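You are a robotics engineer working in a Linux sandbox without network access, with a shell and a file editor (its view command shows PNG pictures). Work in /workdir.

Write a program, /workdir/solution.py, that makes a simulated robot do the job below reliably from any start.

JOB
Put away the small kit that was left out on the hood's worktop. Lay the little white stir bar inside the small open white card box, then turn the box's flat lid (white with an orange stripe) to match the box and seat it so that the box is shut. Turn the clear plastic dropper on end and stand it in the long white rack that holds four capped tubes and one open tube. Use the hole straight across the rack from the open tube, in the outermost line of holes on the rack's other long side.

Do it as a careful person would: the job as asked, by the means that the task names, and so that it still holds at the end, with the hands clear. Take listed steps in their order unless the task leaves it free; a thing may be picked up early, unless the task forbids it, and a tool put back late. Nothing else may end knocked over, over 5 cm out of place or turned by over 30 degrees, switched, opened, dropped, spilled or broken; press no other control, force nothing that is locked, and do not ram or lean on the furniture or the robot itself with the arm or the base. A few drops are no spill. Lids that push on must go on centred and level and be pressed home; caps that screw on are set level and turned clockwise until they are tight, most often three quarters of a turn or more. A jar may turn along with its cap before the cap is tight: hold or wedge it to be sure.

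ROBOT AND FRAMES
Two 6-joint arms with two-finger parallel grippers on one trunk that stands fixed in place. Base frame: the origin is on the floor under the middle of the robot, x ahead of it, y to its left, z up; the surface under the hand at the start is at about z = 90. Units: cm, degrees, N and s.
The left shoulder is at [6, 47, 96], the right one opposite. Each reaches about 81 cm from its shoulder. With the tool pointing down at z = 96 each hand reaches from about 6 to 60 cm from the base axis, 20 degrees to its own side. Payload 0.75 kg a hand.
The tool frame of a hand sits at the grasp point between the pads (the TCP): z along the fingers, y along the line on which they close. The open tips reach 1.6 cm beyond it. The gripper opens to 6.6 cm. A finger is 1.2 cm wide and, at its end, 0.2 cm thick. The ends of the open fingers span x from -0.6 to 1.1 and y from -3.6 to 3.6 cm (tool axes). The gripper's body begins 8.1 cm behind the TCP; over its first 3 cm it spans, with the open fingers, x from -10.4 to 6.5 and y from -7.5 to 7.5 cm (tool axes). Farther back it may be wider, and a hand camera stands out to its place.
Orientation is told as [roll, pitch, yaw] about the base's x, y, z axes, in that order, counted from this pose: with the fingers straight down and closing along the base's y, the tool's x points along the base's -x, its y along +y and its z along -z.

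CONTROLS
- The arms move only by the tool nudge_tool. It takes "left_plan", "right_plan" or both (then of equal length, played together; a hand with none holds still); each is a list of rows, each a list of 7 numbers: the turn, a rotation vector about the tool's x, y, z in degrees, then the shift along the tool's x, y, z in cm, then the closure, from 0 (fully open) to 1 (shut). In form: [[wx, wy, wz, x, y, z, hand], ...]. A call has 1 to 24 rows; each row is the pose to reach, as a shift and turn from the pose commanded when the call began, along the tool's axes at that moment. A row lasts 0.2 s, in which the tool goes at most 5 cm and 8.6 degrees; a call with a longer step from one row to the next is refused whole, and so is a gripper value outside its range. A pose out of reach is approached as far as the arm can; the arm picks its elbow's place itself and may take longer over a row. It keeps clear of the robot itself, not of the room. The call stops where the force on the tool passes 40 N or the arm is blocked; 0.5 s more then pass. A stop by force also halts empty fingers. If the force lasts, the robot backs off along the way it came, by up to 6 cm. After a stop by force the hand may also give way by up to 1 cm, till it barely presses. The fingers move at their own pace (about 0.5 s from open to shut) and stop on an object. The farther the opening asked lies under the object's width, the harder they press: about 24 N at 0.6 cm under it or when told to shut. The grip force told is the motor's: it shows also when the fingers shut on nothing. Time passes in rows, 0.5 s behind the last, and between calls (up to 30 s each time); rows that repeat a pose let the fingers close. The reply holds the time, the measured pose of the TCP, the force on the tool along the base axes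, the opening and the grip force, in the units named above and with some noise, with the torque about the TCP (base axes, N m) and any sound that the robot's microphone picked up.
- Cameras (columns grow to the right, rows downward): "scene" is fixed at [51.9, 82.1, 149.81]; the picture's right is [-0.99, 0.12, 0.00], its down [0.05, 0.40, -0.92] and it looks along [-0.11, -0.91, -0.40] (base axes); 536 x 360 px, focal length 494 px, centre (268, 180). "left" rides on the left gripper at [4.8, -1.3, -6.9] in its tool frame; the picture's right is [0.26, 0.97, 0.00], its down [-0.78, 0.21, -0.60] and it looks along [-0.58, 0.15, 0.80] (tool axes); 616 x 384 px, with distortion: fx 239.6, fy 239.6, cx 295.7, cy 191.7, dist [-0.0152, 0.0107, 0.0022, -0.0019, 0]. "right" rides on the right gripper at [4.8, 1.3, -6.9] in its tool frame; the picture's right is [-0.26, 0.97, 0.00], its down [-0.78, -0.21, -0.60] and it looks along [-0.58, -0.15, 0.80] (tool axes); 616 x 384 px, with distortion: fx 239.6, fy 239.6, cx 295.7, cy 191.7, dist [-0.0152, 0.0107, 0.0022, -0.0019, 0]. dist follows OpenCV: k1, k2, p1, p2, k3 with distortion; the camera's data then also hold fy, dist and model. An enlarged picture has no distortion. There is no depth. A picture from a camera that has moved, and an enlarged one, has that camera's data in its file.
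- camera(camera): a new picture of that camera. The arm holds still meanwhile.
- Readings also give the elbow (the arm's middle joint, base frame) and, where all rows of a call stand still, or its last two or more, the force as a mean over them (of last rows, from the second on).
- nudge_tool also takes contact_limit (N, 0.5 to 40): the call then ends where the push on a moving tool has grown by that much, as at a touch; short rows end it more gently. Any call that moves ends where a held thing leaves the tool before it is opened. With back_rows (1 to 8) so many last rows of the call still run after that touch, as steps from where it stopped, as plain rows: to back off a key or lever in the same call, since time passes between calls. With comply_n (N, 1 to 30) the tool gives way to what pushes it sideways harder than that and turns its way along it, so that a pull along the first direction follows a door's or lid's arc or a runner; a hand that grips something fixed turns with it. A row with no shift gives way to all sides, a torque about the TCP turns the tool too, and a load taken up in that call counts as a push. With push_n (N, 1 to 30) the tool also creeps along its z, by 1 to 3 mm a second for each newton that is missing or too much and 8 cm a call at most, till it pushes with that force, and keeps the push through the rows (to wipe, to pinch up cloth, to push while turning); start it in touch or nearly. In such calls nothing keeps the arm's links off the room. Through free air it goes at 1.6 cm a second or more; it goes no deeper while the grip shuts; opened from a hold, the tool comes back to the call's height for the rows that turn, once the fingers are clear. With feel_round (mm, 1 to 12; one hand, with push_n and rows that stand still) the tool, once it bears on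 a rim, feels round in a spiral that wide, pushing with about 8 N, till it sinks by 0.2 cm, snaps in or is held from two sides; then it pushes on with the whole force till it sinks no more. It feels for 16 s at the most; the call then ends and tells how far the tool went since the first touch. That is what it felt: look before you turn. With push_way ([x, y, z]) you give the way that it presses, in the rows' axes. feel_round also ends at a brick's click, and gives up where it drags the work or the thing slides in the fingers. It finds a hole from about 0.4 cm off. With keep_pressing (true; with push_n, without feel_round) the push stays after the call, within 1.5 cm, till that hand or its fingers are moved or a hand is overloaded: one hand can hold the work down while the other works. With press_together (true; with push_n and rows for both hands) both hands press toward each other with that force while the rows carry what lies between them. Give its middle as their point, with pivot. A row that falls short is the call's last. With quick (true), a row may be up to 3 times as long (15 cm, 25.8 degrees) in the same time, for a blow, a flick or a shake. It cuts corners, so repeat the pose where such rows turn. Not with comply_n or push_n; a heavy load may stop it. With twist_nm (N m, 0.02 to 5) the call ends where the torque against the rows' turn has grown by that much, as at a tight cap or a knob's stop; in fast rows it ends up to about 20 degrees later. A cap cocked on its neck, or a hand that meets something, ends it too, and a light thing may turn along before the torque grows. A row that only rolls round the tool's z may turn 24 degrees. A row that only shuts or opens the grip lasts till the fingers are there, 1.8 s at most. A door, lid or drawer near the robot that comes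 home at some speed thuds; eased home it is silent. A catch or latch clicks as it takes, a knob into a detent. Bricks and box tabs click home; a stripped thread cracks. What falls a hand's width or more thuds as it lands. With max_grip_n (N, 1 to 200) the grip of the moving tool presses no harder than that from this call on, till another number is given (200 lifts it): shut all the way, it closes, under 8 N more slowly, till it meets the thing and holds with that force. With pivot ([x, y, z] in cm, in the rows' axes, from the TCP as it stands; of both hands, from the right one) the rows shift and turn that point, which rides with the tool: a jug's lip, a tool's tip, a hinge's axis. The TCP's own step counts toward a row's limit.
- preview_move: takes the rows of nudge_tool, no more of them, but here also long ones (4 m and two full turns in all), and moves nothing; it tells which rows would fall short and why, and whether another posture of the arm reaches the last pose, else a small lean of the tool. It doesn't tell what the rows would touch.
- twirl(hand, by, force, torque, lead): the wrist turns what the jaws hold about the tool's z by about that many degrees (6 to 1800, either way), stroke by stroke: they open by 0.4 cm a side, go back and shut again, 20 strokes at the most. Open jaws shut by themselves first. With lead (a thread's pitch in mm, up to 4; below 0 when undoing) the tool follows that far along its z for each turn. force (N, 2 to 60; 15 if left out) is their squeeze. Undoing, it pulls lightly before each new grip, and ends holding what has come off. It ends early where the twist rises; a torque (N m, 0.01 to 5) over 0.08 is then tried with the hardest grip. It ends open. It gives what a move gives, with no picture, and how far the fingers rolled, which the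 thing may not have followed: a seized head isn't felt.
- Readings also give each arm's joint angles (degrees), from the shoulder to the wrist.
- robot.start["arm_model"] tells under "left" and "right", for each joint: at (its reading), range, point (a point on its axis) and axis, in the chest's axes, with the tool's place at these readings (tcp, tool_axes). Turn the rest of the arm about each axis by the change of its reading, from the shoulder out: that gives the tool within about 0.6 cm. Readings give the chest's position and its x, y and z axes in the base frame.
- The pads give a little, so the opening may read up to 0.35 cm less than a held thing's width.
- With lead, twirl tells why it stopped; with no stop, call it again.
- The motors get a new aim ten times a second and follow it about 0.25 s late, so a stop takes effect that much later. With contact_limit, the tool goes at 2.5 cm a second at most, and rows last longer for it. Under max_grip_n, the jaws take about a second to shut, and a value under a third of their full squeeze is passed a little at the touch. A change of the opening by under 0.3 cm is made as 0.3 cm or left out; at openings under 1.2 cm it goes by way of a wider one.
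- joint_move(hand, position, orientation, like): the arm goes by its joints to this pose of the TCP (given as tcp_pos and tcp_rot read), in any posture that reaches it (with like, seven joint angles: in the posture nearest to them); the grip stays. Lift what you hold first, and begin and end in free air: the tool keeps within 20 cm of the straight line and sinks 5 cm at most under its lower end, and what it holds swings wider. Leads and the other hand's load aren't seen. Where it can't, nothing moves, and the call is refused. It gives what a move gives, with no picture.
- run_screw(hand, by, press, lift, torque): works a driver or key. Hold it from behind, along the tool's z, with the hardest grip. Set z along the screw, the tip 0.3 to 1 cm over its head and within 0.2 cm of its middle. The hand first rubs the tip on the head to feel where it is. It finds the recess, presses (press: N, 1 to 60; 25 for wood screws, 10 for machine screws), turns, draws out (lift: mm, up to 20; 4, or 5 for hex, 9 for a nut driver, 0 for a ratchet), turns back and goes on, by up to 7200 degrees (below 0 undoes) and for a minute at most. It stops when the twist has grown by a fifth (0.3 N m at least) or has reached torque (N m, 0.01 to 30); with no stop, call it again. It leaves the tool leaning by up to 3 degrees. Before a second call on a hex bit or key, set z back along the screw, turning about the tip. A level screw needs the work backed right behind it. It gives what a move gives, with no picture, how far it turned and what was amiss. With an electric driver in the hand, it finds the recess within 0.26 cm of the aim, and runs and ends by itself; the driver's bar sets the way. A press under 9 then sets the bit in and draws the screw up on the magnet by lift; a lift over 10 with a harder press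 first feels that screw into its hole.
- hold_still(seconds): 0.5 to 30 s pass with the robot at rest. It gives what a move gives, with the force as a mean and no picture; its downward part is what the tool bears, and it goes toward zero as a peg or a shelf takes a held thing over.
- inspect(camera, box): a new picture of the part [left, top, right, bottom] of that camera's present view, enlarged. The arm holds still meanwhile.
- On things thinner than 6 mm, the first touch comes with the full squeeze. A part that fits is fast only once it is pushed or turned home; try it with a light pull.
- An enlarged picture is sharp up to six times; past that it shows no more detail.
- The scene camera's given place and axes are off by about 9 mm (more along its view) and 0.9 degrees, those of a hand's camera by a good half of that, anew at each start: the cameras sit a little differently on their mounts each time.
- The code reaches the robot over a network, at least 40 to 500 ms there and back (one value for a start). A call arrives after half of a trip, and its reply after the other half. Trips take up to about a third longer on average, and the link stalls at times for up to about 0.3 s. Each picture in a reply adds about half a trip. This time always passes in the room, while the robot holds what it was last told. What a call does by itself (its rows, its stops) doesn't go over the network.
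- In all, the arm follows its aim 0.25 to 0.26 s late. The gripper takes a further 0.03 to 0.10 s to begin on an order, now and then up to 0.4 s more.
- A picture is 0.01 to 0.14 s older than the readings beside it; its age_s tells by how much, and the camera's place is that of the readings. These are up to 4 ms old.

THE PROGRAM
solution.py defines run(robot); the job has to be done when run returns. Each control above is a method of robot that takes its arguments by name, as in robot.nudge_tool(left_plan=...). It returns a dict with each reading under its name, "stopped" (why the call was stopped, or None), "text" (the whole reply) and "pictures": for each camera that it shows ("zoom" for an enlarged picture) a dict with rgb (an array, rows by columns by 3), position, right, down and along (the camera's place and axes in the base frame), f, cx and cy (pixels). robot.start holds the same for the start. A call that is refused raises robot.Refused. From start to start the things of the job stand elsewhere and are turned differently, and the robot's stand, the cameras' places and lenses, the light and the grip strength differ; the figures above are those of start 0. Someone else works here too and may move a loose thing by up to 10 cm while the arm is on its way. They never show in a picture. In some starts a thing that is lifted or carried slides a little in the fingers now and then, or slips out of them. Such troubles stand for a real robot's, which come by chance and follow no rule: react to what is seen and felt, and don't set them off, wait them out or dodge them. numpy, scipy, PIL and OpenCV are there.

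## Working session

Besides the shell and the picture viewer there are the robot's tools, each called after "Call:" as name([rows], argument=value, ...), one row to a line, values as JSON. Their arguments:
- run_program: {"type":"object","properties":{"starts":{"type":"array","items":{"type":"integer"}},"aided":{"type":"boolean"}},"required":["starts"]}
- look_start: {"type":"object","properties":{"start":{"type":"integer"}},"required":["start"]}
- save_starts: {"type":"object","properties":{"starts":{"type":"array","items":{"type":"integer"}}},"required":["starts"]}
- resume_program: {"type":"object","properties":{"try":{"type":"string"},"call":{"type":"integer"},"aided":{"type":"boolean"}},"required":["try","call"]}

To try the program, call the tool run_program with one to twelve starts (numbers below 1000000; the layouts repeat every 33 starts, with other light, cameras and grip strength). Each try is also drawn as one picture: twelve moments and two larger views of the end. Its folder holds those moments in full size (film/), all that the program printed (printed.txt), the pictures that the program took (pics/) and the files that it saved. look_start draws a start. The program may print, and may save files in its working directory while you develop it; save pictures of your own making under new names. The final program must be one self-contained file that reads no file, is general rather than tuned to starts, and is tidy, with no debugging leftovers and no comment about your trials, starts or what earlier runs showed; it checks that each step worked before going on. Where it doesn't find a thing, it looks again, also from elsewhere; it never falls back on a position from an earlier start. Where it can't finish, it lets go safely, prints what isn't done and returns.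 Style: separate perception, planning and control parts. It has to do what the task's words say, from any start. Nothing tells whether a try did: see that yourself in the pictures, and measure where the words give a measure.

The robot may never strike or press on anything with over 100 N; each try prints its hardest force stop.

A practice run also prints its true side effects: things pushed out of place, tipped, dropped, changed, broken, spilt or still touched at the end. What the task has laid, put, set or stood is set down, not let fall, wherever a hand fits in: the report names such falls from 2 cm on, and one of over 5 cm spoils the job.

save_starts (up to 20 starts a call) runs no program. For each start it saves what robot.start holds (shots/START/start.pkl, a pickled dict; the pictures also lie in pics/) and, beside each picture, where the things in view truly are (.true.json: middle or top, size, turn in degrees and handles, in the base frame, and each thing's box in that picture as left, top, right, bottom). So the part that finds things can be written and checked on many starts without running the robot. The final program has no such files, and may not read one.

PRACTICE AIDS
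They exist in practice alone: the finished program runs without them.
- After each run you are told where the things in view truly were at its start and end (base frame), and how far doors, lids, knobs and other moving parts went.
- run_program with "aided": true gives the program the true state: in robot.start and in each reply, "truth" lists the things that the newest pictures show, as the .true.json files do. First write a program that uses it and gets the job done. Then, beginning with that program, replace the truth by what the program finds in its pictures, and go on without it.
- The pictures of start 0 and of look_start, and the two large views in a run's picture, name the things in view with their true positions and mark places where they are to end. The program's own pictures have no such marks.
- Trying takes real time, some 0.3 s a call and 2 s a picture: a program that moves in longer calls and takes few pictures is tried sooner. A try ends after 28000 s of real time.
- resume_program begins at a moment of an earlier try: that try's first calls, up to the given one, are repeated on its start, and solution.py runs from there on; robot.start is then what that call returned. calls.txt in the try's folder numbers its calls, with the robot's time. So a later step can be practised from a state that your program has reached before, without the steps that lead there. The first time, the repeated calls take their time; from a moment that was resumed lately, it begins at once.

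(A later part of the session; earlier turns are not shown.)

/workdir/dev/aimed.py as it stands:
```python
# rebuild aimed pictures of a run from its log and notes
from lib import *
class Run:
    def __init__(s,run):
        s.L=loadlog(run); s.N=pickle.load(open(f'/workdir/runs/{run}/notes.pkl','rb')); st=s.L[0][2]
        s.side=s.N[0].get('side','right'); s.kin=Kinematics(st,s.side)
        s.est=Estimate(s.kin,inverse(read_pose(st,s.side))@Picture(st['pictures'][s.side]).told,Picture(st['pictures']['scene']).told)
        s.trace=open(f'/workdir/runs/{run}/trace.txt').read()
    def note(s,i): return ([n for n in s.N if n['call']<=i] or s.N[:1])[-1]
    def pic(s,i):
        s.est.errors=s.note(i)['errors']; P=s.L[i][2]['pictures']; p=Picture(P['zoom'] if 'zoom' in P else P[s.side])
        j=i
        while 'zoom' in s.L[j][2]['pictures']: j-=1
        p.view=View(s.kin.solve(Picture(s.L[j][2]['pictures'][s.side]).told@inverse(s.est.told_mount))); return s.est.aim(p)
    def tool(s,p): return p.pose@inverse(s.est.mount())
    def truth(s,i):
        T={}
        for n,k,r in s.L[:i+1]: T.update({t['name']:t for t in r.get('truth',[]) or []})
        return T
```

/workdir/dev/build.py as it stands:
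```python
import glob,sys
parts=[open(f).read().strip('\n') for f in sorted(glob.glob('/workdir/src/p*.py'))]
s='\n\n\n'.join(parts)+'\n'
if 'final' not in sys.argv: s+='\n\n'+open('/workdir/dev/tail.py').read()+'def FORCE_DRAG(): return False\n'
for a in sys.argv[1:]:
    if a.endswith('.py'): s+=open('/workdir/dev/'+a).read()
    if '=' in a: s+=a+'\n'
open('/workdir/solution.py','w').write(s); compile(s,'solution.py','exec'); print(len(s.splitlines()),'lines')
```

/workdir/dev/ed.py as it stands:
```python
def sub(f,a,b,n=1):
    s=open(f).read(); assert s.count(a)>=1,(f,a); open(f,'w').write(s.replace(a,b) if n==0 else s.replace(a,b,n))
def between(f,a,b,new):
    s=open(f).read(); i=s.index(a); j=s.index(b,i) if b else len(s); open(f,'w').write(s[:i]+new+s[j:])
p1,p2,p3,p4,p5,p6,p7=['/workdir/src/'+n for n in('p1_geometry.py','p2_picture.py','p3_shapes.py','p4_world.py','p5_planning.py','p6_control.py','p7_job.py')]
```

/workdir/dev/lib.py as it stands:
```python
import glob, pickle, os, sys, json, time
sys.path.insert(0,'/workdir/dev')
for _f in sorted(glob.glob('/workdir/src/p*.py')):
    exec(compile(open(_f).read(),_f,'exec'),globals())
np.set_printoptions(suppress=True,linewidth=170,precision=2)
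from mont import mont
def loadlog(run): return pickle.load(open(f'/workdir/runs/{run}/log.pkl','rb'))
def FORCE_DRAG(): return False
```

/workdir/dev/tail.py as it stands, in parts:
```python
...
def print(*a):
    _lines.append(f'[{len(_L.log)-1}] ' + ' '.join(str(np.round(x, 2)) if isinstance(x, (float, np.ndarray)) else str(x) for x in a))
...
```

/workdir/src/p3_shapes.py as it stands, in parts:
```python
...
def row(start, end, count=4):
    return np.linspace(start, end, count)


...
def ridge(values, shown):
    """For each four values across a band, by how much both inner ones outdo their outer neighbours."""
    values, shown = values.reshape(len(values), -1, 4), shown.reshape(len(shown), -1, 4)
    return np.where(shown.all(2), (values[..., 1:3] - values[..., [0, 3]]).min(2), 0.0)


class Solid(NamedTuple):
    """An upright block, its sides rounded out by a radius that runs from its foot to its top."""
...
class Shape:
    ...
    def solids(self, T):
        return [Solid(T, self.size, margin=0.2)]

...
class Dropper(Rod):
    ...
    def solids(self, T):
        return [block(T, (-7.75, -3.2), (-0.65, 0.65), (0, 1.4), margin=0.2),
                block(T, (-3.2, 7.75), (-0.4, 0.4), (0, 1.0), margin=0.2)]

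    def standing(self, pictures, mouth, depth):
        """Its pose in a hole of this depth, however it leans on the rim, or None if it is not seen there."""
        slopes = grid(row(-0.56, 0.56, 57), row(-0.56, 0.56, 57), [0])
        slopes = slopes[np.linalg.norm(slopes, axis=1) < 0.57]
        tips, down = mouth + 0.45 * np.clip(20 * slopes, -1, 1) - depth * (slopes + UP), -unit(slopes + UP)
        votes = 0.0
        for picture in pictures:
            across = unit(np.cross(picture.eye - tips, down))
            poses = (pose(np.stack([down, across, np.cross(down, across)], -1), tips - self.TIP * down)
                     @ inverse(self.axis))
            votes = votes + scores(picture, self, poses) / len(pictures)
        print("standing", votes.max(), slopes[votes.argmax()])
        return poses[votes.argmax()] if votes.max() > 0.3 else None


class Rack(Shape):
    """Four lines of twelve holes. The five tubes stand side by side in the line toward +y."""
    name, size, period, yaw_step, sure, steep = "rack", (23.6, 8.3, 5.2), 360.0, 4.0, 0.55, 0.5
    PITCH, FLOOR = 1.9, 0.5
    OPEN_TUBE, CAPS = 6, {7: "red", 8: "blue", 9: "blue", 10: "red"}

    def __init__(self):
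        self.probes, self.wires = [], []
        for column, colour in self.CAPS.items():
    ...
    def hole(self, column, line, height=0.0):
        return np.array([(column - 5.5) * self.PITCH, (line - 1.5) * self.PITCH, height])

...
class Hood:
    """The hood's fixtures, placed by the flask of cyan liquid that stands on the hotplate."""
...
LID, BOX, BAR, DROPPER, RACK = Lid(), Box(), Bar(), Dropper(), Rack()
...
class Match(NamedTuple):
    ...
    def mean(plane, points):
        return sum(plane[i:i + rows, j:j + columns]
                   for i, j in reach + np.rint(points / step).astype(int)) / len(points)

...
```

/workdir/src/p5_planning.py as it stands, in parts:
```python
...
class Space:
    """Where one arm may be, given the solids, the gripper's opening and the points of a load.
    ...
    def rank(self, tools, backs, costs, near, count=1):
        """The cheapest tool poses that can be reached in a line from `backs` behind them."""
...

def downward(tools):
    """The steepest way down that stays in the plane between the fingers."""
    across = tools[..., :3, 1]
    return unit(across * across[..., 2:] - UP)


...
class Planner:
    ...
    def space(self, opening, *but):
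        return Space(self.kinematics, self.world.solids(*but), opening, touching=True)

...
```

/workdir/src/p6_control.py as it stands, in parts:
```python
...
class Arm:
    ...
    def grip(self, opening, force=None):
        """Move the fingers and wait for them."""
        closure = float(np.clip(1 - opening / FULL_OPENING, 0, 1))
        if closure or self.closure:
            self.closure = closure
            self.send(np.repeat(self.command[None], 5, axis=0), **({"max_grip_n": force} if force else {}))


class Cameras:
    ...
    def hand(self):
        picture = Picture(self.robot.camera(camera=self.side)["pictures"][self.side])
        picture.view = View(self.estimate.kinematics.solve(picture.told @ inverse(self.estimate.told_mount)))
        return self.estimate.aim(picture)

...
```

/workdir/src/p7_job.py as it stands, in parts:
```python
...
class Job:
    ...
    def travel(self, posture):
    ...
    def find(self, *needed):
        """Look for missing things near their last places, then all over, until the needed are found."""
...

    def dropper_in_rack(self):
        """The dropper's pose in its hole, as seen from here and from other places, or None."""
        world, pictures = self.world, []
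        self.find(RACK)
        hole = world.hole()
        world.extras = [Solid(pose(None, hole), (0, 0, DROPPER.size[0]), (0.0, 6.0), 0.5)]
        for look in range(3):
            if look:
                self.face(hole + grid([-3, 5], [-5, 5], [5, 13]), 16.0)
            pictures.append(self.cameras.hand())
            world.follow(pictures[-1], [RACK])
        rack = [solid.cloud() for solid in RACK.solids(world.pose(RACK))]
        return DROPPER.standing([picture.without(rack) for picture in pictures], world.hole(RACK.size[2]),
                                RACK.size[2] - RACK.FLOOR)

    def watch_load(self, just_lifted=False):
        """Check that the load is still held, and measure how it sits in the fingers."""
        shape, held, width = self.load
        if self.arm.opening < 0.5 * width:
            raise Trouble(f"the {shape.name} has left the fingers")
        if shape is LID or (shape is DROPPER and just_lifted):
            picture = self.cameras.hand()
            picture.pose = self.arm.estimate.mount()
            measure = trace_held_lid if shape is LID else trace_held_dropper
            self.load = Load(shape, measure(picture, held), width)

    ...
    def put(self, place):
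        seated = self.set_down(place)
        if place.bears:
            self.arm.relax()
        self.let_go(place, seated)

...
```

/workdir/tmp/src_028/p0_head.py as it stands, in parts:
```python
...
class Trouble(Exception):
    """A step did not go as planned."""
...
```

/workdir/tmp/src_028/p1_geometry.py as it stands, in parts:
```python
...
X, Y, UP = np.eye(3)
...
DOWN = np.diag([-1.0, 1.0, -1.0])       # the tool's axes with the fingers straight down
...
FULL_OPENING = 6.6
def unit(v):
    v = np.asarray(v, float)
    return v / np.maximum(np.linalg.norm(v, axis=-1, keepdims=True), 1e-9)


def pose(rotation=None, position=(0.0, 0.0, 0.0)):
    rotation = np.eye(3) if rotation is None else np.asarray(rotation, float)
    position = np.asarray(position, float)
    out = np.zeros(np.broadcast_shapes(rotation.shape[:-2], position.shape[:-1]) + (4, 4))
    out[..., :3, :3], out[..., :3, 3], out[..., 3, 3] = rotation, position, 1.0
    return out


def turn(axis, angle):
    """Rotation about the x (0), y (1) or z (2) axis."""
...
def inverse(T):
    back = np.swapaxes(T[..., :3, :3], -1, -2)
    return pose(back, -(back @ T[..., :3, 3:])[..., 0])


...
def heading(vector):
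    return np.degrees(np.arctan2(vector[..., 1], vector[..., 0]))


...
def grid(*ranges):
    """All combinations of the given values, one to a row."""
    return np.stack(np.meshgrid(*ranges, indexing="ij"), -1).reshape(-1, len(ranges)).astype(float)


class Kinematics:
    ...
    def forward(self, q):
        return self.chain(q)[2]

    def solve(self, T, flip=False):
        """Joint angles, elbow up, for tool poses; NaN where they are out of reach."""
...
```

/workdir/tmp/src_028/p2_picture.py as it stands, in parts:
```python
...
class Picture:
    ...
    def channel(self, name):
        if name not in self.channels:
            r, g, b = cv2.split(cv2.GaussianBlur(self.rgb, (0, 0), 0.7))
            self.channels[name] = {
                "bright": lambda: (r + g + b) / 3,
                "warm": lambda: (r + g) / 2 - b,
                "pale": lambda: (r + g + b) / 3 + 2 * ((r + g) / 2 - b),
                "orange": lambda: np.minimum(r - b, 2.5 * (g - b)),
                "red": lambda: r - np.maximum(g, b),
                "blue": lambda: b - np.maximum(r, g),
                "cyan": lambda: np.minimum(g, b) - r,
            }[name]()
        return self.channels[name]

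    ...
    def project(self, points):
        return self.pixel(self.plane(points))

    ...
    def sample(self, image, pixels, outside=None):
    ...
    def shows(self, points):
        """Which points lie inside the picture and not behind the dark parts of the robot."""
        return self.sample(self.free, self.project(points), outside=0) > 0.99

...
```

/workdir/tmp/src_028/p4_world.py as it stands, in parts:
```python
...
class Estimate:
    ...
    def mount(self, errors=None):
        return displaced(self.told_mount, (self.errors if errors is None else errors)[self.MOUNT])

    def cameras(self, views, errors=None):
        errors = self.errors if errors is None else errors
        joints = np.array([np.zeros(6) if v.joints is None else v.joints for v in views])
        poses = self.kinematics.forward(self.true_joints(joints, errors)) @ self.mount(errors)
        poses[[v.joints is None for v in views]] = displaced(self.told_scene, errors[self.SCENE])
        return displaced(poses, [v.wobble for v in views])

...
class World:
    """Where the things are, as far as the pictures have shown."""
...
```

```bash
cd /workdir && cat > /tmp/t.py <<'E'
from ed import *
sub(p2,'''                "warm": lambda: (r + g) / 2 - b,
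''','''                "lime": lambda: cv2.GaussianBlur(3 * g - r - 2 * b, (0, 0), 1.0),
''')
between(p3,'    def standing(self, pictures, mouth, depth):','class Rack(Shape):','''    def standing(self, pictures, mouth, depth):
        """Its pose, however it leans, in a hole that is seen from the side; None if it is not there."""
        options = grid([-0.5, 0, 0.5], [-0.5, 0, 0.5], [0], row(-0.54, 0.54, 37), row(-0.54, 0.54, 37), [1])
        through, up = np.hsplit(options[np.hypot(*options[:, 3:5].T) < 0.56], 2)
        tips, up = mouth + through - depth * up, unit(up)
        stations = np.r_[row(7.3, 10.3), row(12.0, 14.4)]
        offsets = np.where(stations[:, None] < 11, [-0.65, -0.15, 0.15, 0.65], [-0.9, -0.4, 0.4, 0.9])
        axis, votes = tips[:, None] + stations[:, None] * up[:, None], 0.0
        for picture in pictures:
            points = axis[:, :, None] + offsets[..., None] * unit(np.cross(up, picture.eye - tips))[:, None, None]
            excess = ridge(picture.sample(picture.channel("lime"), picture.project(points)), picture.shows(points))
            votes = votes + np.mean(excess / (abs(excess) + 6), axis=1) / len(pictures)
        best = np.argsort(votes)[-5:]
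        tip, down = tips[best].mean(0), -unit(up[best].mean(0))
        across = unit(np.cross(down, X))
        T = pose(np.stack([down, across, np.cross(down, across)], 1), tip - self.TIP * down) @ inverse(self.axis)
        print("standing", votes.max(), (tip - depth * down / -down[2] - mouth)[:2], np.degrees(-down[:2]))
        return T if votes.max() > 0.25 else None


''')
sub(p5,'''def downward(tools):''','''def plan_profile(space, mouth, side, near):
    """A low posture to one side of a hole, from which the hand camera sees what stands in it."""
    swing, dip, back, rise = grid([6, 12, 18, 24, 30], [25, 35, 45], [6, 8, 11], [2, 4, 6]).T
    outward = heading(mouth - space.kinematics.shoulder)
    rotation = turn(2, (outward + 0.0) / 2 + side * swing) @ turn(1, dip - 90) @ turn(2, 180) @ DOWN
    tools = pose(rotation, mouth + rise[:, None] * UP - back[:, None] * rotation[:, :, 2])
    found = space.rank(tools, -1.2 * UP, 0.1 * (back + rise - swing) + 0.03 * dip, near)
    if not found:
        raise Trouble("no place to look at the rack from can be reached")
    return space.kinematics.solve(tools[found[0][1]])


def downward(tools):''')
between(p7,'    def dropper_in_rack(self):','    def watch_load(','''    def dropper_in_rack(self):
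        """The dropper's pose in its hole, as seen from both sides, or None."""
        world, pictures = self.world, []
        self.find(RACK)
        mouth = world.hole(RACK.size[2])
        world.extras = [Solid(pose(None, mouth), (0, 0, 10.5), (0.5, 5.0), 0.5)]
        self.arm.grip(FULL_OPENING)
        for side in (-1, 1):
            self.travel(plan_profile(self.space(), mouth, side, self.arm.joints))
            pictures.append(self.cameras.hand())
        return DROPPER.standing(pictures, mouth, RACK.size[2] - RACK.FLOOR)

''')
E
grep -n '"warm"' src/*.py; dev/x /tmp/t.py; cat > /tmp/t.py <<'E'
from aimed import *
for run in ['028_start27','028_start21','028_start19','028_start34','028_start32','019_start17']:
    R=Run(run); n=R.N[-1]; R.est.errors=n['errors']
    w=World(R.est,Hood(n['hood'],0.0)); w.missing=[]
    w.put(RACK,n['stays']['rack']); w.put(LID,n['stays']['lid']); mouth=w.hole(5.2)
    w.extras = [Solid(pose(None, mouth), (0, 0, 10.5), (0.5, 5.0), 0.5)]
    near=R.kin.solve(n['tool']); out=[]
    for side in (-1,1):
        q=plan_profile(Space(R.kin,w.solids()),mouth,side,near); T=R.kin.forward(q)
        eye=(T@R.est.mount())[:3,3]
        out.append(f"yaw {heading(T[:,2]):.0f} dip {np.degrees(np.arcsin(-T[2,2])):.0f} xz {T[2,0]:.1f} eye {(eye-mouth).round(1)} az {heading(mouth-eye):.0f} q {q.round(0)}")
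    print(run,f"was yaw {heading(n['tool'][:,2]):.0f} xz {n['tool'][2,0]:.1f}",*out,sep='\n  ')
E
python dev/build.py; dev/x /tmp/t.py
```

```text
src/p2_picture.py:53:                "warm": lambda: (r + g) / 2 - b,
2450 lines
028_start27
  was yaw 15 xz -0.9
  yaw -13 dip 25 xz 0.9 eye [-14.1   2.   14.7] az -8 q [ 56.  47.  47. -65.  69. -96.]
  yaw 23 dip 35 xz 0.8 eye [-6.5 -4.1 14.1] az 32 q [  39.   32.   70.  -29.   27. -145.]
028_start21
  was yaw 29 xz -0.9
  yaw -9 dip 25 xz 0.9 eye [-11.5   1.   12.5] az -5 q [  46.   48.   47.  -63.   56. -101.]
  yaw 21 dip 35 xz 0.8 eye [-7.1 -3.6 13.2] az 27 q [  33.   37.   60.  -21.   29. -155.]
028_start19
  was yaw 4 xz -0.8
  yaw -17 dip 25 xz 0.9 eye [-9.7  1.6 11.5] az -9 q [ 45.  38.  67. -70.  58. -87.]
  yaw 19 dip 35 xz 0.8 eye [-7.  -3.8 15. ] az 28 q [  30.   22.   83.  -23.   23. -152.]
028_start34
  was yaw 10 xz -0.8
  yaw -14 dip 25 xz 0.9 eye [-9.3  0.9 11.7] az -5 q [ 52.  35.  72. -70.  62. -83.]
  yaw 22 dip 45 xz 0.7 eye [-4.5 -3.3 14.3] az 36 q [  37.   22.   80.  -18.   36. -155.]
028_start32
  was yaw 35 xz -0.8
  yaw -34 dip 25 xz 0.9 eye [-6.9  6.2 11.6] az -42 q [  9.   9. 114. -91.  38. -67.]
  yaw 26 dip 35 xz 0.8 eye [-7.2 -2.1 13.1] az 16 q [-25.  12. 102.  63.  46.  90.]
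019_start17
  was yaw -0 xz -0.9
  yaw -18 dip 25 xz 0.9 eye [-9.3  2.4 12.4] az -14 q [ 43.  32.  78. -73.  56. -82.]
  yaw 18 dip 45 xz 0.7 eye [-5.  -2.3 15. ] az 24 q [  27.   21.   81.  -11.   34. -165.]
```

```bash
cd /workdir && wc -l src/* && grep -n "def \|^class " src/p7_job.py | head -100
```

```text
    15 src/p0_head.py
   153 src/p1_geometry.py
   247 src/p2_picture.py
   527 src/p3_shapes.py
   280 src/p4_world.py
   475 src/p5_planning.py
   204 src/p6_control.py
   491 src/p7_job.py
  2392 total
5:class Load(NamedTuple):
11:    def too_deep(self):
17:class Job:
20:    def __init__(self, robot):
27:    def first_estimate(self, start, side):
35:    def find_hood(self):
48:    def prepare(self):
60:    def survey(self):
68:    def space(self, empty_opening=None):
74:    def travel(self, posture):
83:    def go(self, tool):
86:    def fold(self):
92:    def lens(self):
98:    def unloaded(self, picture):
105:    def observe(self, shape):
114:    def face(self, points, distance):
123:    def study(self, shape):
128:    def scan(self, patches, distance):
142:    def find(self, *needed):
155:    def confirm(self, shape):
164:    def box_is_filled(self):
172:    def dropper_in_rack(self):
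184:    def watch_load(self, just_lifted=False):
197:    def near_to_pick(self, shape, place):
218:    def pick(self, shape, place):
237:    def pinch(self, shape, lying, grip):
255:    def right_dropper(self, leaning, place):
270:    def lower(self, goal, point):
277:    def aim_load(self, place, keep=None):
283:    def near_to_place(self, place):
306:    def set_down(self, place, there=False):
321:    def let_go(self, place, seated):
331:    def put(self, place):
337:    def press_home(self, seated):
346:    def lay_down(self):
354:    def recover(self):
371:    def make_room(self, steps):
387:    def free_lid(self):
406:    def lay_bar(self):
418:    def seat_lid(self):
434:    def stand_dropper(self):
453:    def withdraw(self):
459:    def attempt(self, step):
474:def run(robot):
```

```bash
cd /workdir && cat src/p5_planning.py
```

```text
# ----------------------------------------------------------------------------------------------
# Planning: free space, ways through it, and the choice of looks, grips and places
# ----------------------------------------------------------------------------------------------

SWING = np.array([0.9, 0.9, 0.6, 0.25, 0.35, 0.15])     # cm of travel to a degree of each joint
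FOLDED, HALF_FOLDED = (-45, 115, 0, 110), (-22, 102, 0, 100)
APPROACH = 3.5

# Balls (x, y, z, radius) round the gripper's rail, its two cameras and the wrist.
PALM = np.array([(0, y, -10.0, 2.3) for y in (-5.6, -2.8, 0, 2.8, 5.6)]
                + [(-8.1, 0, -10.4, 3.0), (-4.5, 0, -11.5, 2.2), (5.2, 1.4, -8, 1.6),
                   (5.2, -1.4, -8, 1.6), (3.2, 0, -9.8, 2.0)]
                + [(0, 0, z, 3.5) for z in (-13.5, -17, -20)])


def finger(opening, side, z=(1.6, 1.1, 0.6, 0.1, -0.4, -1.0, -1.8, -2.7, -3.7, -5.0, -6.5)):
    """Points on the four long edges of one finger."""
    z = np.asarray(z)
    back, front, thick = (np.interp(z, [-6.5, -3.7, -1.0, 1.6], values) for values in
                          ([-2.4, -2.1, -1.1, -0.2], [2.4, 1.9, 1.35, 0.8], [3.3, 2.5, 1.35, 0.2]))
    return np.concatenate([np.c_[x, side * (opening / 2 + y), z]
                           for x in (back, front) for y in (0 * z, thick)])


class Space:
    """Where one arm may be, given the solids, the gripper's opening and the points of a load.

    With `touching`, the fingers may come down to the worktop.
    """
    GAP = 1.3

    def __init__(self, kinematics, solids, opening=FULL_OPENING, load=np.zeros((0, 3)), touching=False):
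        self.kinematics, self.solids, self.touching = kinematics, solids, touching
        self.outlines = [finger(opening, -1), finger(opening, 1), load]
        points = np.concatenate(self.outlines)
        self.balls = np.r_[PALM, np.c_[points, np.zeros(len(points))]]

    def clearance(self, q):
        """The gap between the arm and the nearest solid or the worktop, for each posture."""
        elbow, fore, tool = self.kinematics.chain(q)
        links = [(fore[:, :3, 3], elbow, 3.3), (elbow, self.kinematics.shoulder + 0 * elbow, 3.8)]
        points = np.concatenate([apply(tool, self.balls[:, :3])] + [
            np.linspace(start, end, 9, endpoint=False, axis=1) for start, end, _ in links], 1)
        radii = np.r_[self.balls[:, 3], np.repeat([radius for *_, radius in links], 9)]
        gap = (points[..., 2] - TABLE - np.where(radii > 0, radii + 0.6, -1.0 * self.touching)).min(1)
        for solid in self.solids:
            gap = np.minimum(gap, (solid.distance(points) - radii).min(1))
        return gap

    def exposure(self, tools):
        """How bad a fall of the load would be: worse from higher up, and onto other things."""
        if not len(self.outlines[2]):
            return np.zeros(tools.shape[:-2])
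        points = apply(tools, self.outlines[2][::3])
        below = points * [1, 1, 0] + (TABLE + 0.1) * UP
        over = np.min([solid.distance(below) for solid in self.solids], axis=0) < 0.5
        return 0.3 * (points[..., 2].min(-1) - TABLE) + 3 * over.mean(-1)

    def strain(self, q):
        """How near postures are to a limit or a singularity; infinite if too near."""
        bend = q[..., 2] - self.kinematics.crank
        room = np.stack([(bend - 20) / 18, (q[..., 4] - 15) / 15, (121 - q[..., 4]) / 10,
                         (155 - abs(q[..., 3])) / 45, (166 - abs(q[..., 5])) / 20,
                         (66 - q[..., 1]) / 8, (150 - q[..., 2]) / 15], -1)
        cost = (np.maximum(1 - room, 0) ** 2) @ [3.0, 1.5, 1.0, 1.0, 1.0, 1.0, 1.0]
        return np.where((room > 0).all(-1), cost, np.inf)

    def rank(self, tools, backs, costs, near, count=1):
        """The cheapest tool poses that can be reached in a line from `backs` behind them."""
        backs = np.broadcast_to(backs, (len(tools), 3))
        q = self.kinematics.solve(shifted(tools[:, None], [[0], [0.2], [0.5], [1]] * backs[:, None]))
        costs = (costs + self.strain(q).max(1) + 0.003 * (abs(q[:, -1] - near) @ SWING)
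                 + np.where(abs(np.diff(q, axis=1)).max((1, 2)) < 30, 0, np.inf))
        order = [i for i in np.argsort(costs) if np.isfinite(costs[i])]
        found = []
        for first in range(0, len(order), 100):
            batch = order[first:first + 100]
            if len(found) >= count and costs[batch[0]] > found[count - 1][0]:
                break
            gap = self.clearance(q[batch].reshape(-1, 6)).reshape(len(batch), -1).min(1)
            found += [(costs[i] + 4 * max(0.5 - g, 0) ** 2, i) for i, g in zip(batch, gap) if g > 0]
            found.sort()
        return found[:count]

    def route(self, start, goal):
        """Postures from start to goal with free straight moves between them, or None."""
        ends = np.array([start, goal])
        tools = self.kinematics.forward(ends)
        raised = self.kinematics.solve(np.concatenate(
            [shifted(tools, d * way) for d in (2, 4, 8, 13) for way in (UP, -tools[:, :3, 2])]))
        folded = np.array([[waist, *fold, roll] for waist in np.linspace(start[0], goal[0], 3)
                           for fold in (FOLDED, HALF_FOLDED) for roll in ends[:, 5]])
        rng = np.random.default_rng(0)
        mixed = start + rng.uniform(-0.1, 1.1, (900, 6)) * (goal - start)
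        mixed += rng.uniform(0.1, 1, (900, 1)) * rng.normal([0, -18, 18, 0, 0, 0],
                                                            [12, 14, 18, 20, 18, 30], (900, 6))
        for extra in (raised, np.r_[raised, folded, mixed[:60]], np.r_[raised, folded, mixed[60:300]],
                      np.r_[raised, folded, mixed[300:]]):
            extra = extra[np.isfinite(self.strain(extra))]
            way = self.connect(np.r_[ends, extra[self.clearance(extra) > self.GAP]])
            if way is not None:
                return way
        return None

    def low_route(self, start, goal, count=400):
        """A way of two straight legs on which the load is least exposed, or None."""
        ends, rng = np.array([start, goal]), np.random.default_rng(0)
        first, last = self.kinematics.forward(ends)
        part = rng.uniform(0.0, 0.9, (count, 1))
        rotation = self.kinematics.forward(start + part * (goal - start))[:, :3, :3]
        upward = unit(np.einsum("nij,nj->ni", rotation, (1 - part) * first[2, :3] + part * last[2, :3]))
        righting = unit(np.cross(upward, UP)) * np.degrees(np.arccos(np.clip(upward[:, 2:], -1, 1)))
        vias = pose(from_rotvec(righting) @ rotation, (1 - part) * first[:3, 3] + part * last[:3, 3]
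                    + rng.uniform(0, 1, (count, 1)) * rng.normal([0, 0, 1.5], [7, 7, 2], (count, 3)))
        along = np.linspace(0, 1, 9)[1:, None, None]
        tools = np.concatenate([displaced(first, along * difference(vias, first)),
                                displaced(vias, along * difference(last, vias))])
        q = np.concatenate([np.tile(start, (1, count, 1)), self.kinematics.solve(tools)])
        steps = abs(np.diff(q, axis=0))
        costs = ((steps @ SWING) * (1 + self.exposure(tools))).sum(0) + 10 * self.strain(q[1:]).max(0)
        costs = np.where((steps < 25).all((0, 2)), costs, np.inf)
        for i in np.argsort(costs)[:np.isfinite(costs).sum()]:
            if self.passable(np.linspace(q[:-1, i], q[1:, i], 3, axis=1).reshape(-1, 6), ends):
                return q[:, i]
        return None

    def passable(self, q, ends):
        """Whether these postures keep their distance, which may be less near the ends of their way."""
        places = self.kinematics.forward(ends)[:, :3, 3]
        away = np.linalg.norm(self.kinematics.forward(q)[:, None, :3, 3] - places, axis=2)
        needed = np.minimum(self.GAP, (self.clearance(ends) - 0.3 + 0.15 * away).min(1))
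        return all((self.clearance(q[::step]) > needed[::step]).all() for step in (7, 1))

    def connect(self, nodes):
        """The shortest free way through the nodes from the first to the second, or None."""
        lengths = np.linalg.norm((nodes[:, None] - nodes) * SWING, axis=2)
        lengths = lengths * (1 + lengths / 150) + 6.0

        def free(a, b):
            count = 2 + int(abs(nodes[a] - nodes[b]) @ SWING)
            return self.passable(np.linspace(nodes[a], nodes[b], count), nodes[:2])

        checked = set()
        for _ in range(500):
            distance, before = dijkstra(lengths, indices=0, return_predecessors=True)
            if not np.isfinite(distance[1]):
                break
            way = [1]
            while way[0] != 0:
                way.insert(0, before[way[0]])
            for a, b in zip(way, way[1:]):
                if (a, b) not in checked and not free(a, b):
                    lengths[a, b] = lengths[b, a] = np.inf
                    break
                checked.add((a, b))
            else:
                return nodes[way]
        return None


def best_look(space, lens, tools, costs, points, near):
    """The posture, among these tool poses, from which the hand camera best sees the points."""
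    lens = lens.without(space.outlines)
    lens.free = cv2.erode(lens.free, np.ones((15, 15)), borderValue=0)
    hidden = 1 - lens.shows(apply(inverse(tools), points)).mean(1)
    eyes, centre = apply(tools, lens.eye[None])[:, 0], points.mean(0)
    sight = np.linspace(eyes, centre + 0 * eyes, 10, axis=1)[:, :-2]
    blocked = np.min([s.distance(sight).min(1) + s.margin for s in space.solids], axis=0) < 0.5
    slant = np.degrees(np.arccos(unit(eyes - centre)[:, 2]))
    costs = costs + 10 * hidden + 5 * blocked + (slant / 35) ** 2 + (slant / 54) ** 8 + space.exposure(tools)
    found = space.rank(tools, -1.2 * UP, costs, near)
    if not found:
        raise Trouble("no place to look from can be reached")
    return space.kinematics.solve(tools[found[0][1]])


def plan_look(space, lens, points, near, distance, avoid=()):
    """A posture for a look at the points from about that distance, unlike those to avoid."""
    centre = points.mean(0)
    outward = heading(centre - space.kinematics.shoulder)
    swing, lean, spin, ahead, aside, scale = grid(
        [-30, 0, 30], [0, 12, 24, 36, 48], np.arange(-150, 151, 30), [-0.15, -0.35],
        [-0.6, -0.1, 0.4], [0.8, 1.0, 1.3]).T
    rotation = turn(2, outward + swing) @ turn(1, -lean) @ turn(2, spin) @ DOWN
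    target = lens.eye + distance * scale[:, None] * unit(np.c_[ahead, aside, np.ones_like(ahead)])
    tools = pose(rotation, centre - (rotation @ target[..., None])[..., 0])
    wrists, costs = space.kinematics.solve(tools)[:, 3:], 3 * np.log(scale) ** 2
    for other in avoid:
        costs = costs + 1.5 * np.exp(-(np.linalg.norm(wrists - other[3:], axis=1) / 40) ** 2)
    return best_look(space, lens, tools, costs, points, near)


def plan_hover(space, lens, points, goal, here):
    """A posture close to the tool pose `goal`, and turned like it, for a last look at the points."""
    ahead, aside, back, rise = grid([-9, -7, -5, -3, -1.5, 0, 1.5], [-8, -6, -4, -2, 0, 2, 4, 6, 8],
                                    [0, 3, 6, 9], [0.5, 2, 4, 7]).T
    shifts = np.c_[ahead, aside, -back] @ goal[:3, :3].T + rise[:, None] * UP
    tools = shifted(goal, shifts)
    costs = 0.3 * np.linalg.norm(shifts, axis=1)
    if len(space.outlines[2]):
        costs += 0.15 * np.linalg.norm((tools - here)[:, :3, 3], axis=1)
    return best_look(space, lens, tools, costs, points, space.kinematics.solve(goal))


def plan_profile(space, mouth, side, near):
    """A low posture to one side of a hole, from which the hand camera sees what stands in it."""
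    swing, dip, back, rise = grid([6, 12, 18, 24, 30], [25, 35, 45], [6, 8, 11], [2, 4, 6]).T
    outward = heading(mouth - space.kinematics.shoulder)
    rotation = turn(2, (outward + 0.0) / 2 + side * swing) @ turn(1, dip - 90) @ turn(2, 180) @ DOWN
    tools = pose(rotation, mouth + rise[:, None] * UP - back[:, None] * rotation[:, :, 2])
    found = space.rank(tools, -1.2 * UP, 0.1 * (back + rise - swing) + 0.03 * dip, near)
    if not found:
        raise Trouble("no place to look at the rack from can be reached")
    return space.kinematics.solve(tools[found[0][1]])


def downward(tools):
    """The steepest way down that stays in the plane between the fingers."""
    across = tools[..., :3, 1]
    return unit(across * across[..., 2:] - UP)


class Grasp:
    """The ways to pinch a thing across the x of one of its seats, with the fingertips down at it.

    The tool leans along the seat (with its camera uppermost where positive) and rolls round it.
    """

    def __init__(self, widths, opening, force, seats, seat_costs, height, lean, roll, lift=2.5):
        self.widths, self.opening, self.force, self.lift = widths, opening, force, lift
        self.on_worktop = not seats[:, 2, 3].any()
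        spin, lean, roll = grid([0, 180], np.arange(-lean, lean + 1, 6), np.arange(-roll, roll + 1, 6)).T
        grips = pose(turn(2, spin) @ turn(0, roll) @ turn(1, lean) @ DOWN, height * UP) @ pose(None, -TIPS)
        lowest = apply(grips, np.r_[finger(opening, -1), finger(opening, 1)])[..., 2].min(1)
        way = downward(grips)
        self.grips = (seats[:, None] @ shifted(grips, way * lowest[:, None] / -way[:, 2:])).reshape(-1, 4, 4)
        self.costs = np.add.outer(seat_costs, (lean / 45) ** 2 + (roll / 12) ** 2).ravel()


def along(*places):
    return pose(None, np.outer(places, X))


WALLS = np.array([pose(turn(2, heading(half)), middle - BOX.WALL / 2 * out + 1.6 * UP)
                  for middle, half, out in sides(*BOX.size[:2])])
GRASPS = {
    BAR: Grasp((0.6, 1.15), 2.1, 14.0, along(0), [0], 0.5, 42, 30),
    LID: Grasp((3.8, 4.3), 5.4, 14.0, along(0, -0.8, 0.8, -1.6, 1.6), [0, 0.3, 0.3, 1.1, 1.1], 0.15, 48, 0,
               lift=3.6),
    DROPPER: Grasp((0.25, 0.85), 1.7, 12.0, along(1.3, 0.2, -1.0, -2.2, 2.8, 4.2),
                   [0, 0.1, 0.3, 0.5, 0.5, 1], 0.5, 42, 30),
    BOX: Grasp((0.12, 0.55), 1.3, 6.0, WALLS, [0, 0, 0, 0], 0.0, 42, 6, lift=1.4),
}
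PRESSES = Grasp((0, 0), 0.0, 0.0, pose(turn(2, np.arange(0, 180, 30))), np.zeros(6), 0.0, 48, 12)


class Place:
    """Where a thing is to be put: in or on its `host`, which it nears from `rise` cm above."""
    host, rise, steps, bears, release = None, 1.7, (0.6,), True, 1.0

    def tools(self, world, grips):
        """For each grip, tool poses that hold the thing in place, and their costs."""
        raise NotImplementedError

    def landmarks(self, world):
        return apply(world.pose(BOX), grid([-4, 0, 4], [-2.5, 0, 2.5], [1.5, 2.7]))

    def resting(self, world, T):
        """Where a thing that is let go in pose T comes to lie."""
        return levelled(T)

    def retreat(self, tool):
        return -APPROACH * downward(tool)

    def sidestep(self, world):
        """A shift made just before the thing touches down."""
        return np.zeros(3)


class InBox(Place):
    """The bar, as low in the box as the fingers fit."""
    host, rise, steps, bears, release = BOX, 2.8, (1.5, 0.0), False, 0.4

    def resting(self, world, T):
        return None

    def tools(self, world, grips):
        yaw, pitch, roll = grid([-20, 0, 20, 160, 180, 200], [-12, 0, 12], np.arange(-48, 49, 8)).T
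        goals = pose(turn(2, yaw) @ turn(1, pitch) @ turn(0, roll)) @ inverse(BAR.axis)
        tools = goals @ grips[:, None]
        steps = np.arange(1.6, -2.0, -0.2)
        points = apply(tools, np.concatenate([finger(BAR.size[1] + 0.4, side, steps) for side in (-1, 1)]))
        outside = (abs(points[..., :2]) > np.array(BOX.size[:2]) / 2 - BOX.WALL - 0.15).any(-1)
        needed = (np.where(outside, BOX.size[2] + 0.1, BOX.WALL + 0.1) - points[..., 2]).max(-1)
        resting = BOX.WALL + BAR.size[2] / 2
        height = np.maximum(needed, resting + 0.15 + 1.5 * abs(np.sin(np.radians(pitch))))
        costs = 2 * (height - resting) ** 2 + (wrap(yaw, 180) / 30) ** 2 + (pitch / 20) ** 2
        return (world.pose(BOX) @ shifted(tools, height[..., None] * UP),
                np.where(height - resting < 1.8, costs, np.inf))


class OnBox(Place):
    """The lid on the box: level, or at need leaning on one side of the rim."""
    host, rise, steps, release = BOX, 1.5, (0.5,), 1.2

    def resting(self, world, T):
        return levelled(T, BOX.size[2])

    def tools(self, world, grips):
        yaw, pitch, roll = grid([0, 180], [-6, 0, 6], np.arange(-18, 19, 3)).T
        pivot = np.c_[np.sign(pitch) * BOX.size[0] / 2, -np.sign(roll) * BOX.size[1] / 2, 0 * yaw]
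        goals = (pose(turn(2, yaw), BOX.size[2] * UP) @ pose(turn(1, pitch) @ turn(0, roll), pivot)
                 @ pose(None, -pivot))
        tools = world.pose(BOX) @ goals @ grips[:, None]
        return tools, np.broadcast_to(0.6 * (abs(roll) + abs(pitch)), tools.shape[:2])


class InRack(Place):
    """The dropper, tip down, in the outermost hole across from the open tube.

    It is inclined a little and laid against one corner of the hole, so that it does not tip over.
    """
    host, rise, steps, release = RACK, 6.0, (5.3, 3.9, 2.2, 0.7), 2.8
    CORNER, INCLINE = unit([-1.0, -1.0, 0.0]), 3.0

    def landmarks(self, world):
        return world.hole(RACK.size[2]) + grid([-4, 0, 4], [-1, 3], [0]) @ world.pose(RACK)[:3, :3].T

    def resting(self, world, T):
        return None

    def retreat(self, tool):
        return -5.0 * tool[:3, 2]

    def sidestep(self, world):
        return 0.5 * world.pose(RACK)[:3, :3] @ self.CORNER

    def tools(self, world, grips):
        upright = (pose(from_rotvec(self.INCLINE * np.cross(UP, unit(self.sidestep(world)))), world.hole())
                   @ pose(turn(2, np.arange(0, 360, 6)) @ turn(1, 90), DROPPER.TIP * UP))
        tools = upright @ inverse(DROPPER.axis) @ grips[:, None]
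        dip, camera_below = np.degrees(np.arcsin(-tools[..., 2, 2])), tools[..., 2, 0] < 0
        return tools, np.where(camera_below & (dip > 5), ((dip - 40) / 15) ** 2, np.inf)


class OnTable(Place):
    """Any of these poses on the worktop; a round thing may be rolled about its axis."""

    def __init__(self, shape, spots, costs):
        rolls = np.arange(-24, 25, 12) if isinstance(shape, Rod) else np.zeros(1)
        axis = getattr(shape, "axis", np.eye(4))
        self.spots = (spots[:, None] @ axis @ pose(turn(0, rolls)) @ inverse(axis)).reshape(-1, 4, 4)
        self.costs = np.repeat(costs, len(rolls))

    def tools(self, world, grips):
        tools = self.spots @ grips[:, None]
        return tools, self.costs + (np.degrees(np.arcsin(tools[..., 2, 1])) / 12) ** 2


class Planner:
    """Chooses grips and places in the world as it is known."""

    def __init__(self, kinematics, world):
        self.kinematics, self.world = kinematics, world

    def space(self, opening, *but):
        return Space(self.kinematics, self.world.solids(*but), opening, touching=True)

    def placing(self, shape, place, grip, near, stay=None):
        """The cheapest tool pose that puts the thing in its place: (cost, pose), or (inf, None)."""
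        (tools,), (costs,) = place.tools(self.world, grip[None])
        if stay is not None:
            costs = costs + 0.1 * np.linalg.norm(difference(tools, stay)[:, 3:], axis=1)
        space = self.space(GRASPS[shape].widths[1] + 0.65, shape, None if place.host is RACK else place.host)
        found = space.rank(tools, place.rise * UP, costs, near)
        return (found[0][0], tools[found[0][1]]) if found else (np.inf, None)

    def transfers(self, shape, sources, source_costs, place, near, count=1):
        """The cheapest ways from one of these poses to the place: (cost, source, grip) each."""
        grasp = GRASPS[shape]
        space = self.space(grasp.opening, shape, BOX if self.world.aboard(shape) else None)
        at_least = np.concatenate([
            (costs + space.strain(self.kinematics.solve(tools))).min(1)
            for tools, costs in (place.tools(self.world, part) for part in np.array_split(grasp.grips, 20))])
        useful = np.argsort(grasp.costs + at_least)[:40 + 2000 // len(sources)]
        picks, at_least = (sources[:, None] @ grasp.grips[useful]).reshape(-1, 4, 4), at_least[useful]
        found = space.rank(picks, -APPROACH * downward(picks),
                           (source_costs[:, None] + grasp.costs[useful] + at_least).ravel(), near,
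                           150 + 6 * count)
        ways, extra = {}, {}
        for cost, i in found:
            source, k = divmod(i, len(useful))
            if len(ways) >= count and cost > sorted(ways.values())[count - 1][0]:
                break
            if k not in extra:
                extra[k] = self.placing(shape, place, grasp.grips[useful[k]], near)[0] - at_least[k]
            if cost + extra[k] < ways.get(source, (np.inf,))[0]:
                ways[source] = (cost + extra[k], source, useful[k])
        return sorted(ways.values())[:count]

    def transfer(self, shape, place, near):
        """The cost of taking a thing from where it is to the place, and the grip: or (inf, None)."""
        ways = self.transfers(shape, self.world.pose(shape)[None], np.zeros(1), place, near)
        return (ways[0][0], GRASPS[shape].grips[ways[0][2]]) if ways else (np.inf, None)

    def regrip(self, leaning, near):
        """The leaning dropper's pose, spun about its axis, and a grip that stands it upright; or None."""
        spun = leaning @ DROPPER.axis @ pose(turn(0, np.arange(0, 360, 15))) @ inverse(DROPPER.axis)
        ways = self.transfers(DROPPER, spun, np.zeros(len(spun)), InRack(), near)
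        return (spun[ways[0][1]], GRASPS[DROPPER].grips[ways[0][2]] @ pose(None, 0.4 * UP)) if ways else None

    def gap(self, shape, poses):
        """How far the thing would be from all else in each of these poses."""
        points = apply(poses, shape.cloud())
        return np.min([solid.distance(points).min(-1) for solid in self.world.solids(shape)], axis=0)

    def free_spots(self, shape):
        """Level poses on the worktop where the thing lies well clear of all else, and their costs."""
        (x0, y0), (x1, y1) = self.world.hood.area()
        spots = flat(*grid(np.arange(x0 + 3, x1, 3), np.arange(y0 + 3, y1 - 6, 3), np.arange(0, 360, 15)).T)
        gap = self.gap(shape, spots)
        return spots[gap > 1.5], 0.4 * np.maximum(4.5 - gap[gap > 1.5], 0)

    def stopover(self, shape, place, near):
        """Spots on the worktop from which a second grip takes the thing to its place, or None."""
        spots, costs = self.free_spots(shape)
        ways = self.transfers(shape, spots, costs, place, near, 120)
        if not ways:
            return None
        costs, sources, _ = zip(*ways)
        return OnTable(shape, spots[list(sources)], np.array(costs))

    def lid_drag(self, near):
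        """Tool poses between which shut fingertips draw the lid to where it can be taken, or None."""
        lying, space = self.world.pose(LID), self.space(0.0, LID)
        distance, bearing = grid([2.5, 4.0, 6.0, 9.0], np.arange(0, 360, 30)).T
        shifts = distance[:, None] * turn(2, bearing)[:, :, 0]
        ways = shifted(levelled(lying), np.linspace(0, shifts, 7))
        gaps = self.gap(LID, ways)
        usable = np.flatnonzero((gaps[-1] > 1.0) & (gaps > np.minimum(gaps[0] - 0.1, 0.5)).all(0))
        costs = 0.2 * distance + 0.4 * np.maximum(4.5 - gaps[-1], 0) - 8 * unit(shifts) @ lying[:3, 2]
        low_part = np.r_[np.clip(-6 * lying[2, :2], -1, 1) * [1.2, 0.5], LID.size[2]]
        starts = shifted(PRESSES.grips, apply(lying, low_part))
        sinking = (apply(lying, low_part)[2] - TABLE - LID.size[2]) * UP
        options = self.transfers(LID, ways[-1, usable], costs[usable], OnBox(), near, 8) if len(usable) else []
        for _, source, _ in options:
            ends = shifted(starts, shifts[usable[source]] - sinking)
            q = self.kinematics.solve(ends)
            found = space.rank(starts, APPROACH * UP,
                               np.where(space.clearance(q) > 0, PRESSES.costs + space.strain(q), np.inf), near)
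            if found:
                return starts[found[0][1]], ends[found[0][1]]
        return None

    def box_shift(self, home, steps, near):
        """A small shift of the box that eases these (shape, place) steps enough, or None."""
        def cost(T, shape, place):
            trial = copy.copy(self.world)
            trial.stays = {**self.world.stays, BOX: Stay(BOX, T)}
            if shape is LID:
                trial.stays.pop(BAR, None)
            return min(Planner(self.kinematics, trial).transfer(shape, place, near)[0], 40.0)

        now = self.world.pose(BOX)
        present = [cost(now, *step) for step in steps]
        if present[-1] < 3.5 and present[0] < 7:
            return None
        distance, bearing, yaw = grid([1.8, 3.6], np.arange(0, 360, 30), [-20, 0, 20]).T
        spots = pose(turn(2, yaw) @ home[:3, :3], home[:3, 3] + distance[:, None] * turn(2, bearing)[:, :, 0])
        costs = 0.3 * distance + 0.02 * abs(yaw) + np.where(self.gap(BOX, spots) > 0.4, 0, np.inf)
        for step, count in zip(steps[::-1], (len(spots), 10)):
            kept = [i for i in np.argsort(costs)[:count] if np.isfinite(costs[i])]
            spots, costs = spots[kept], costs[kept] + [cost(T, *step) for T in spots[kept]]
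        place = OnTable(BOX, spots, costs) if len(spots) else None
        return place if place and self.transfer(BOX, place, near)[0] + 1.0 < sum(present) else None
```

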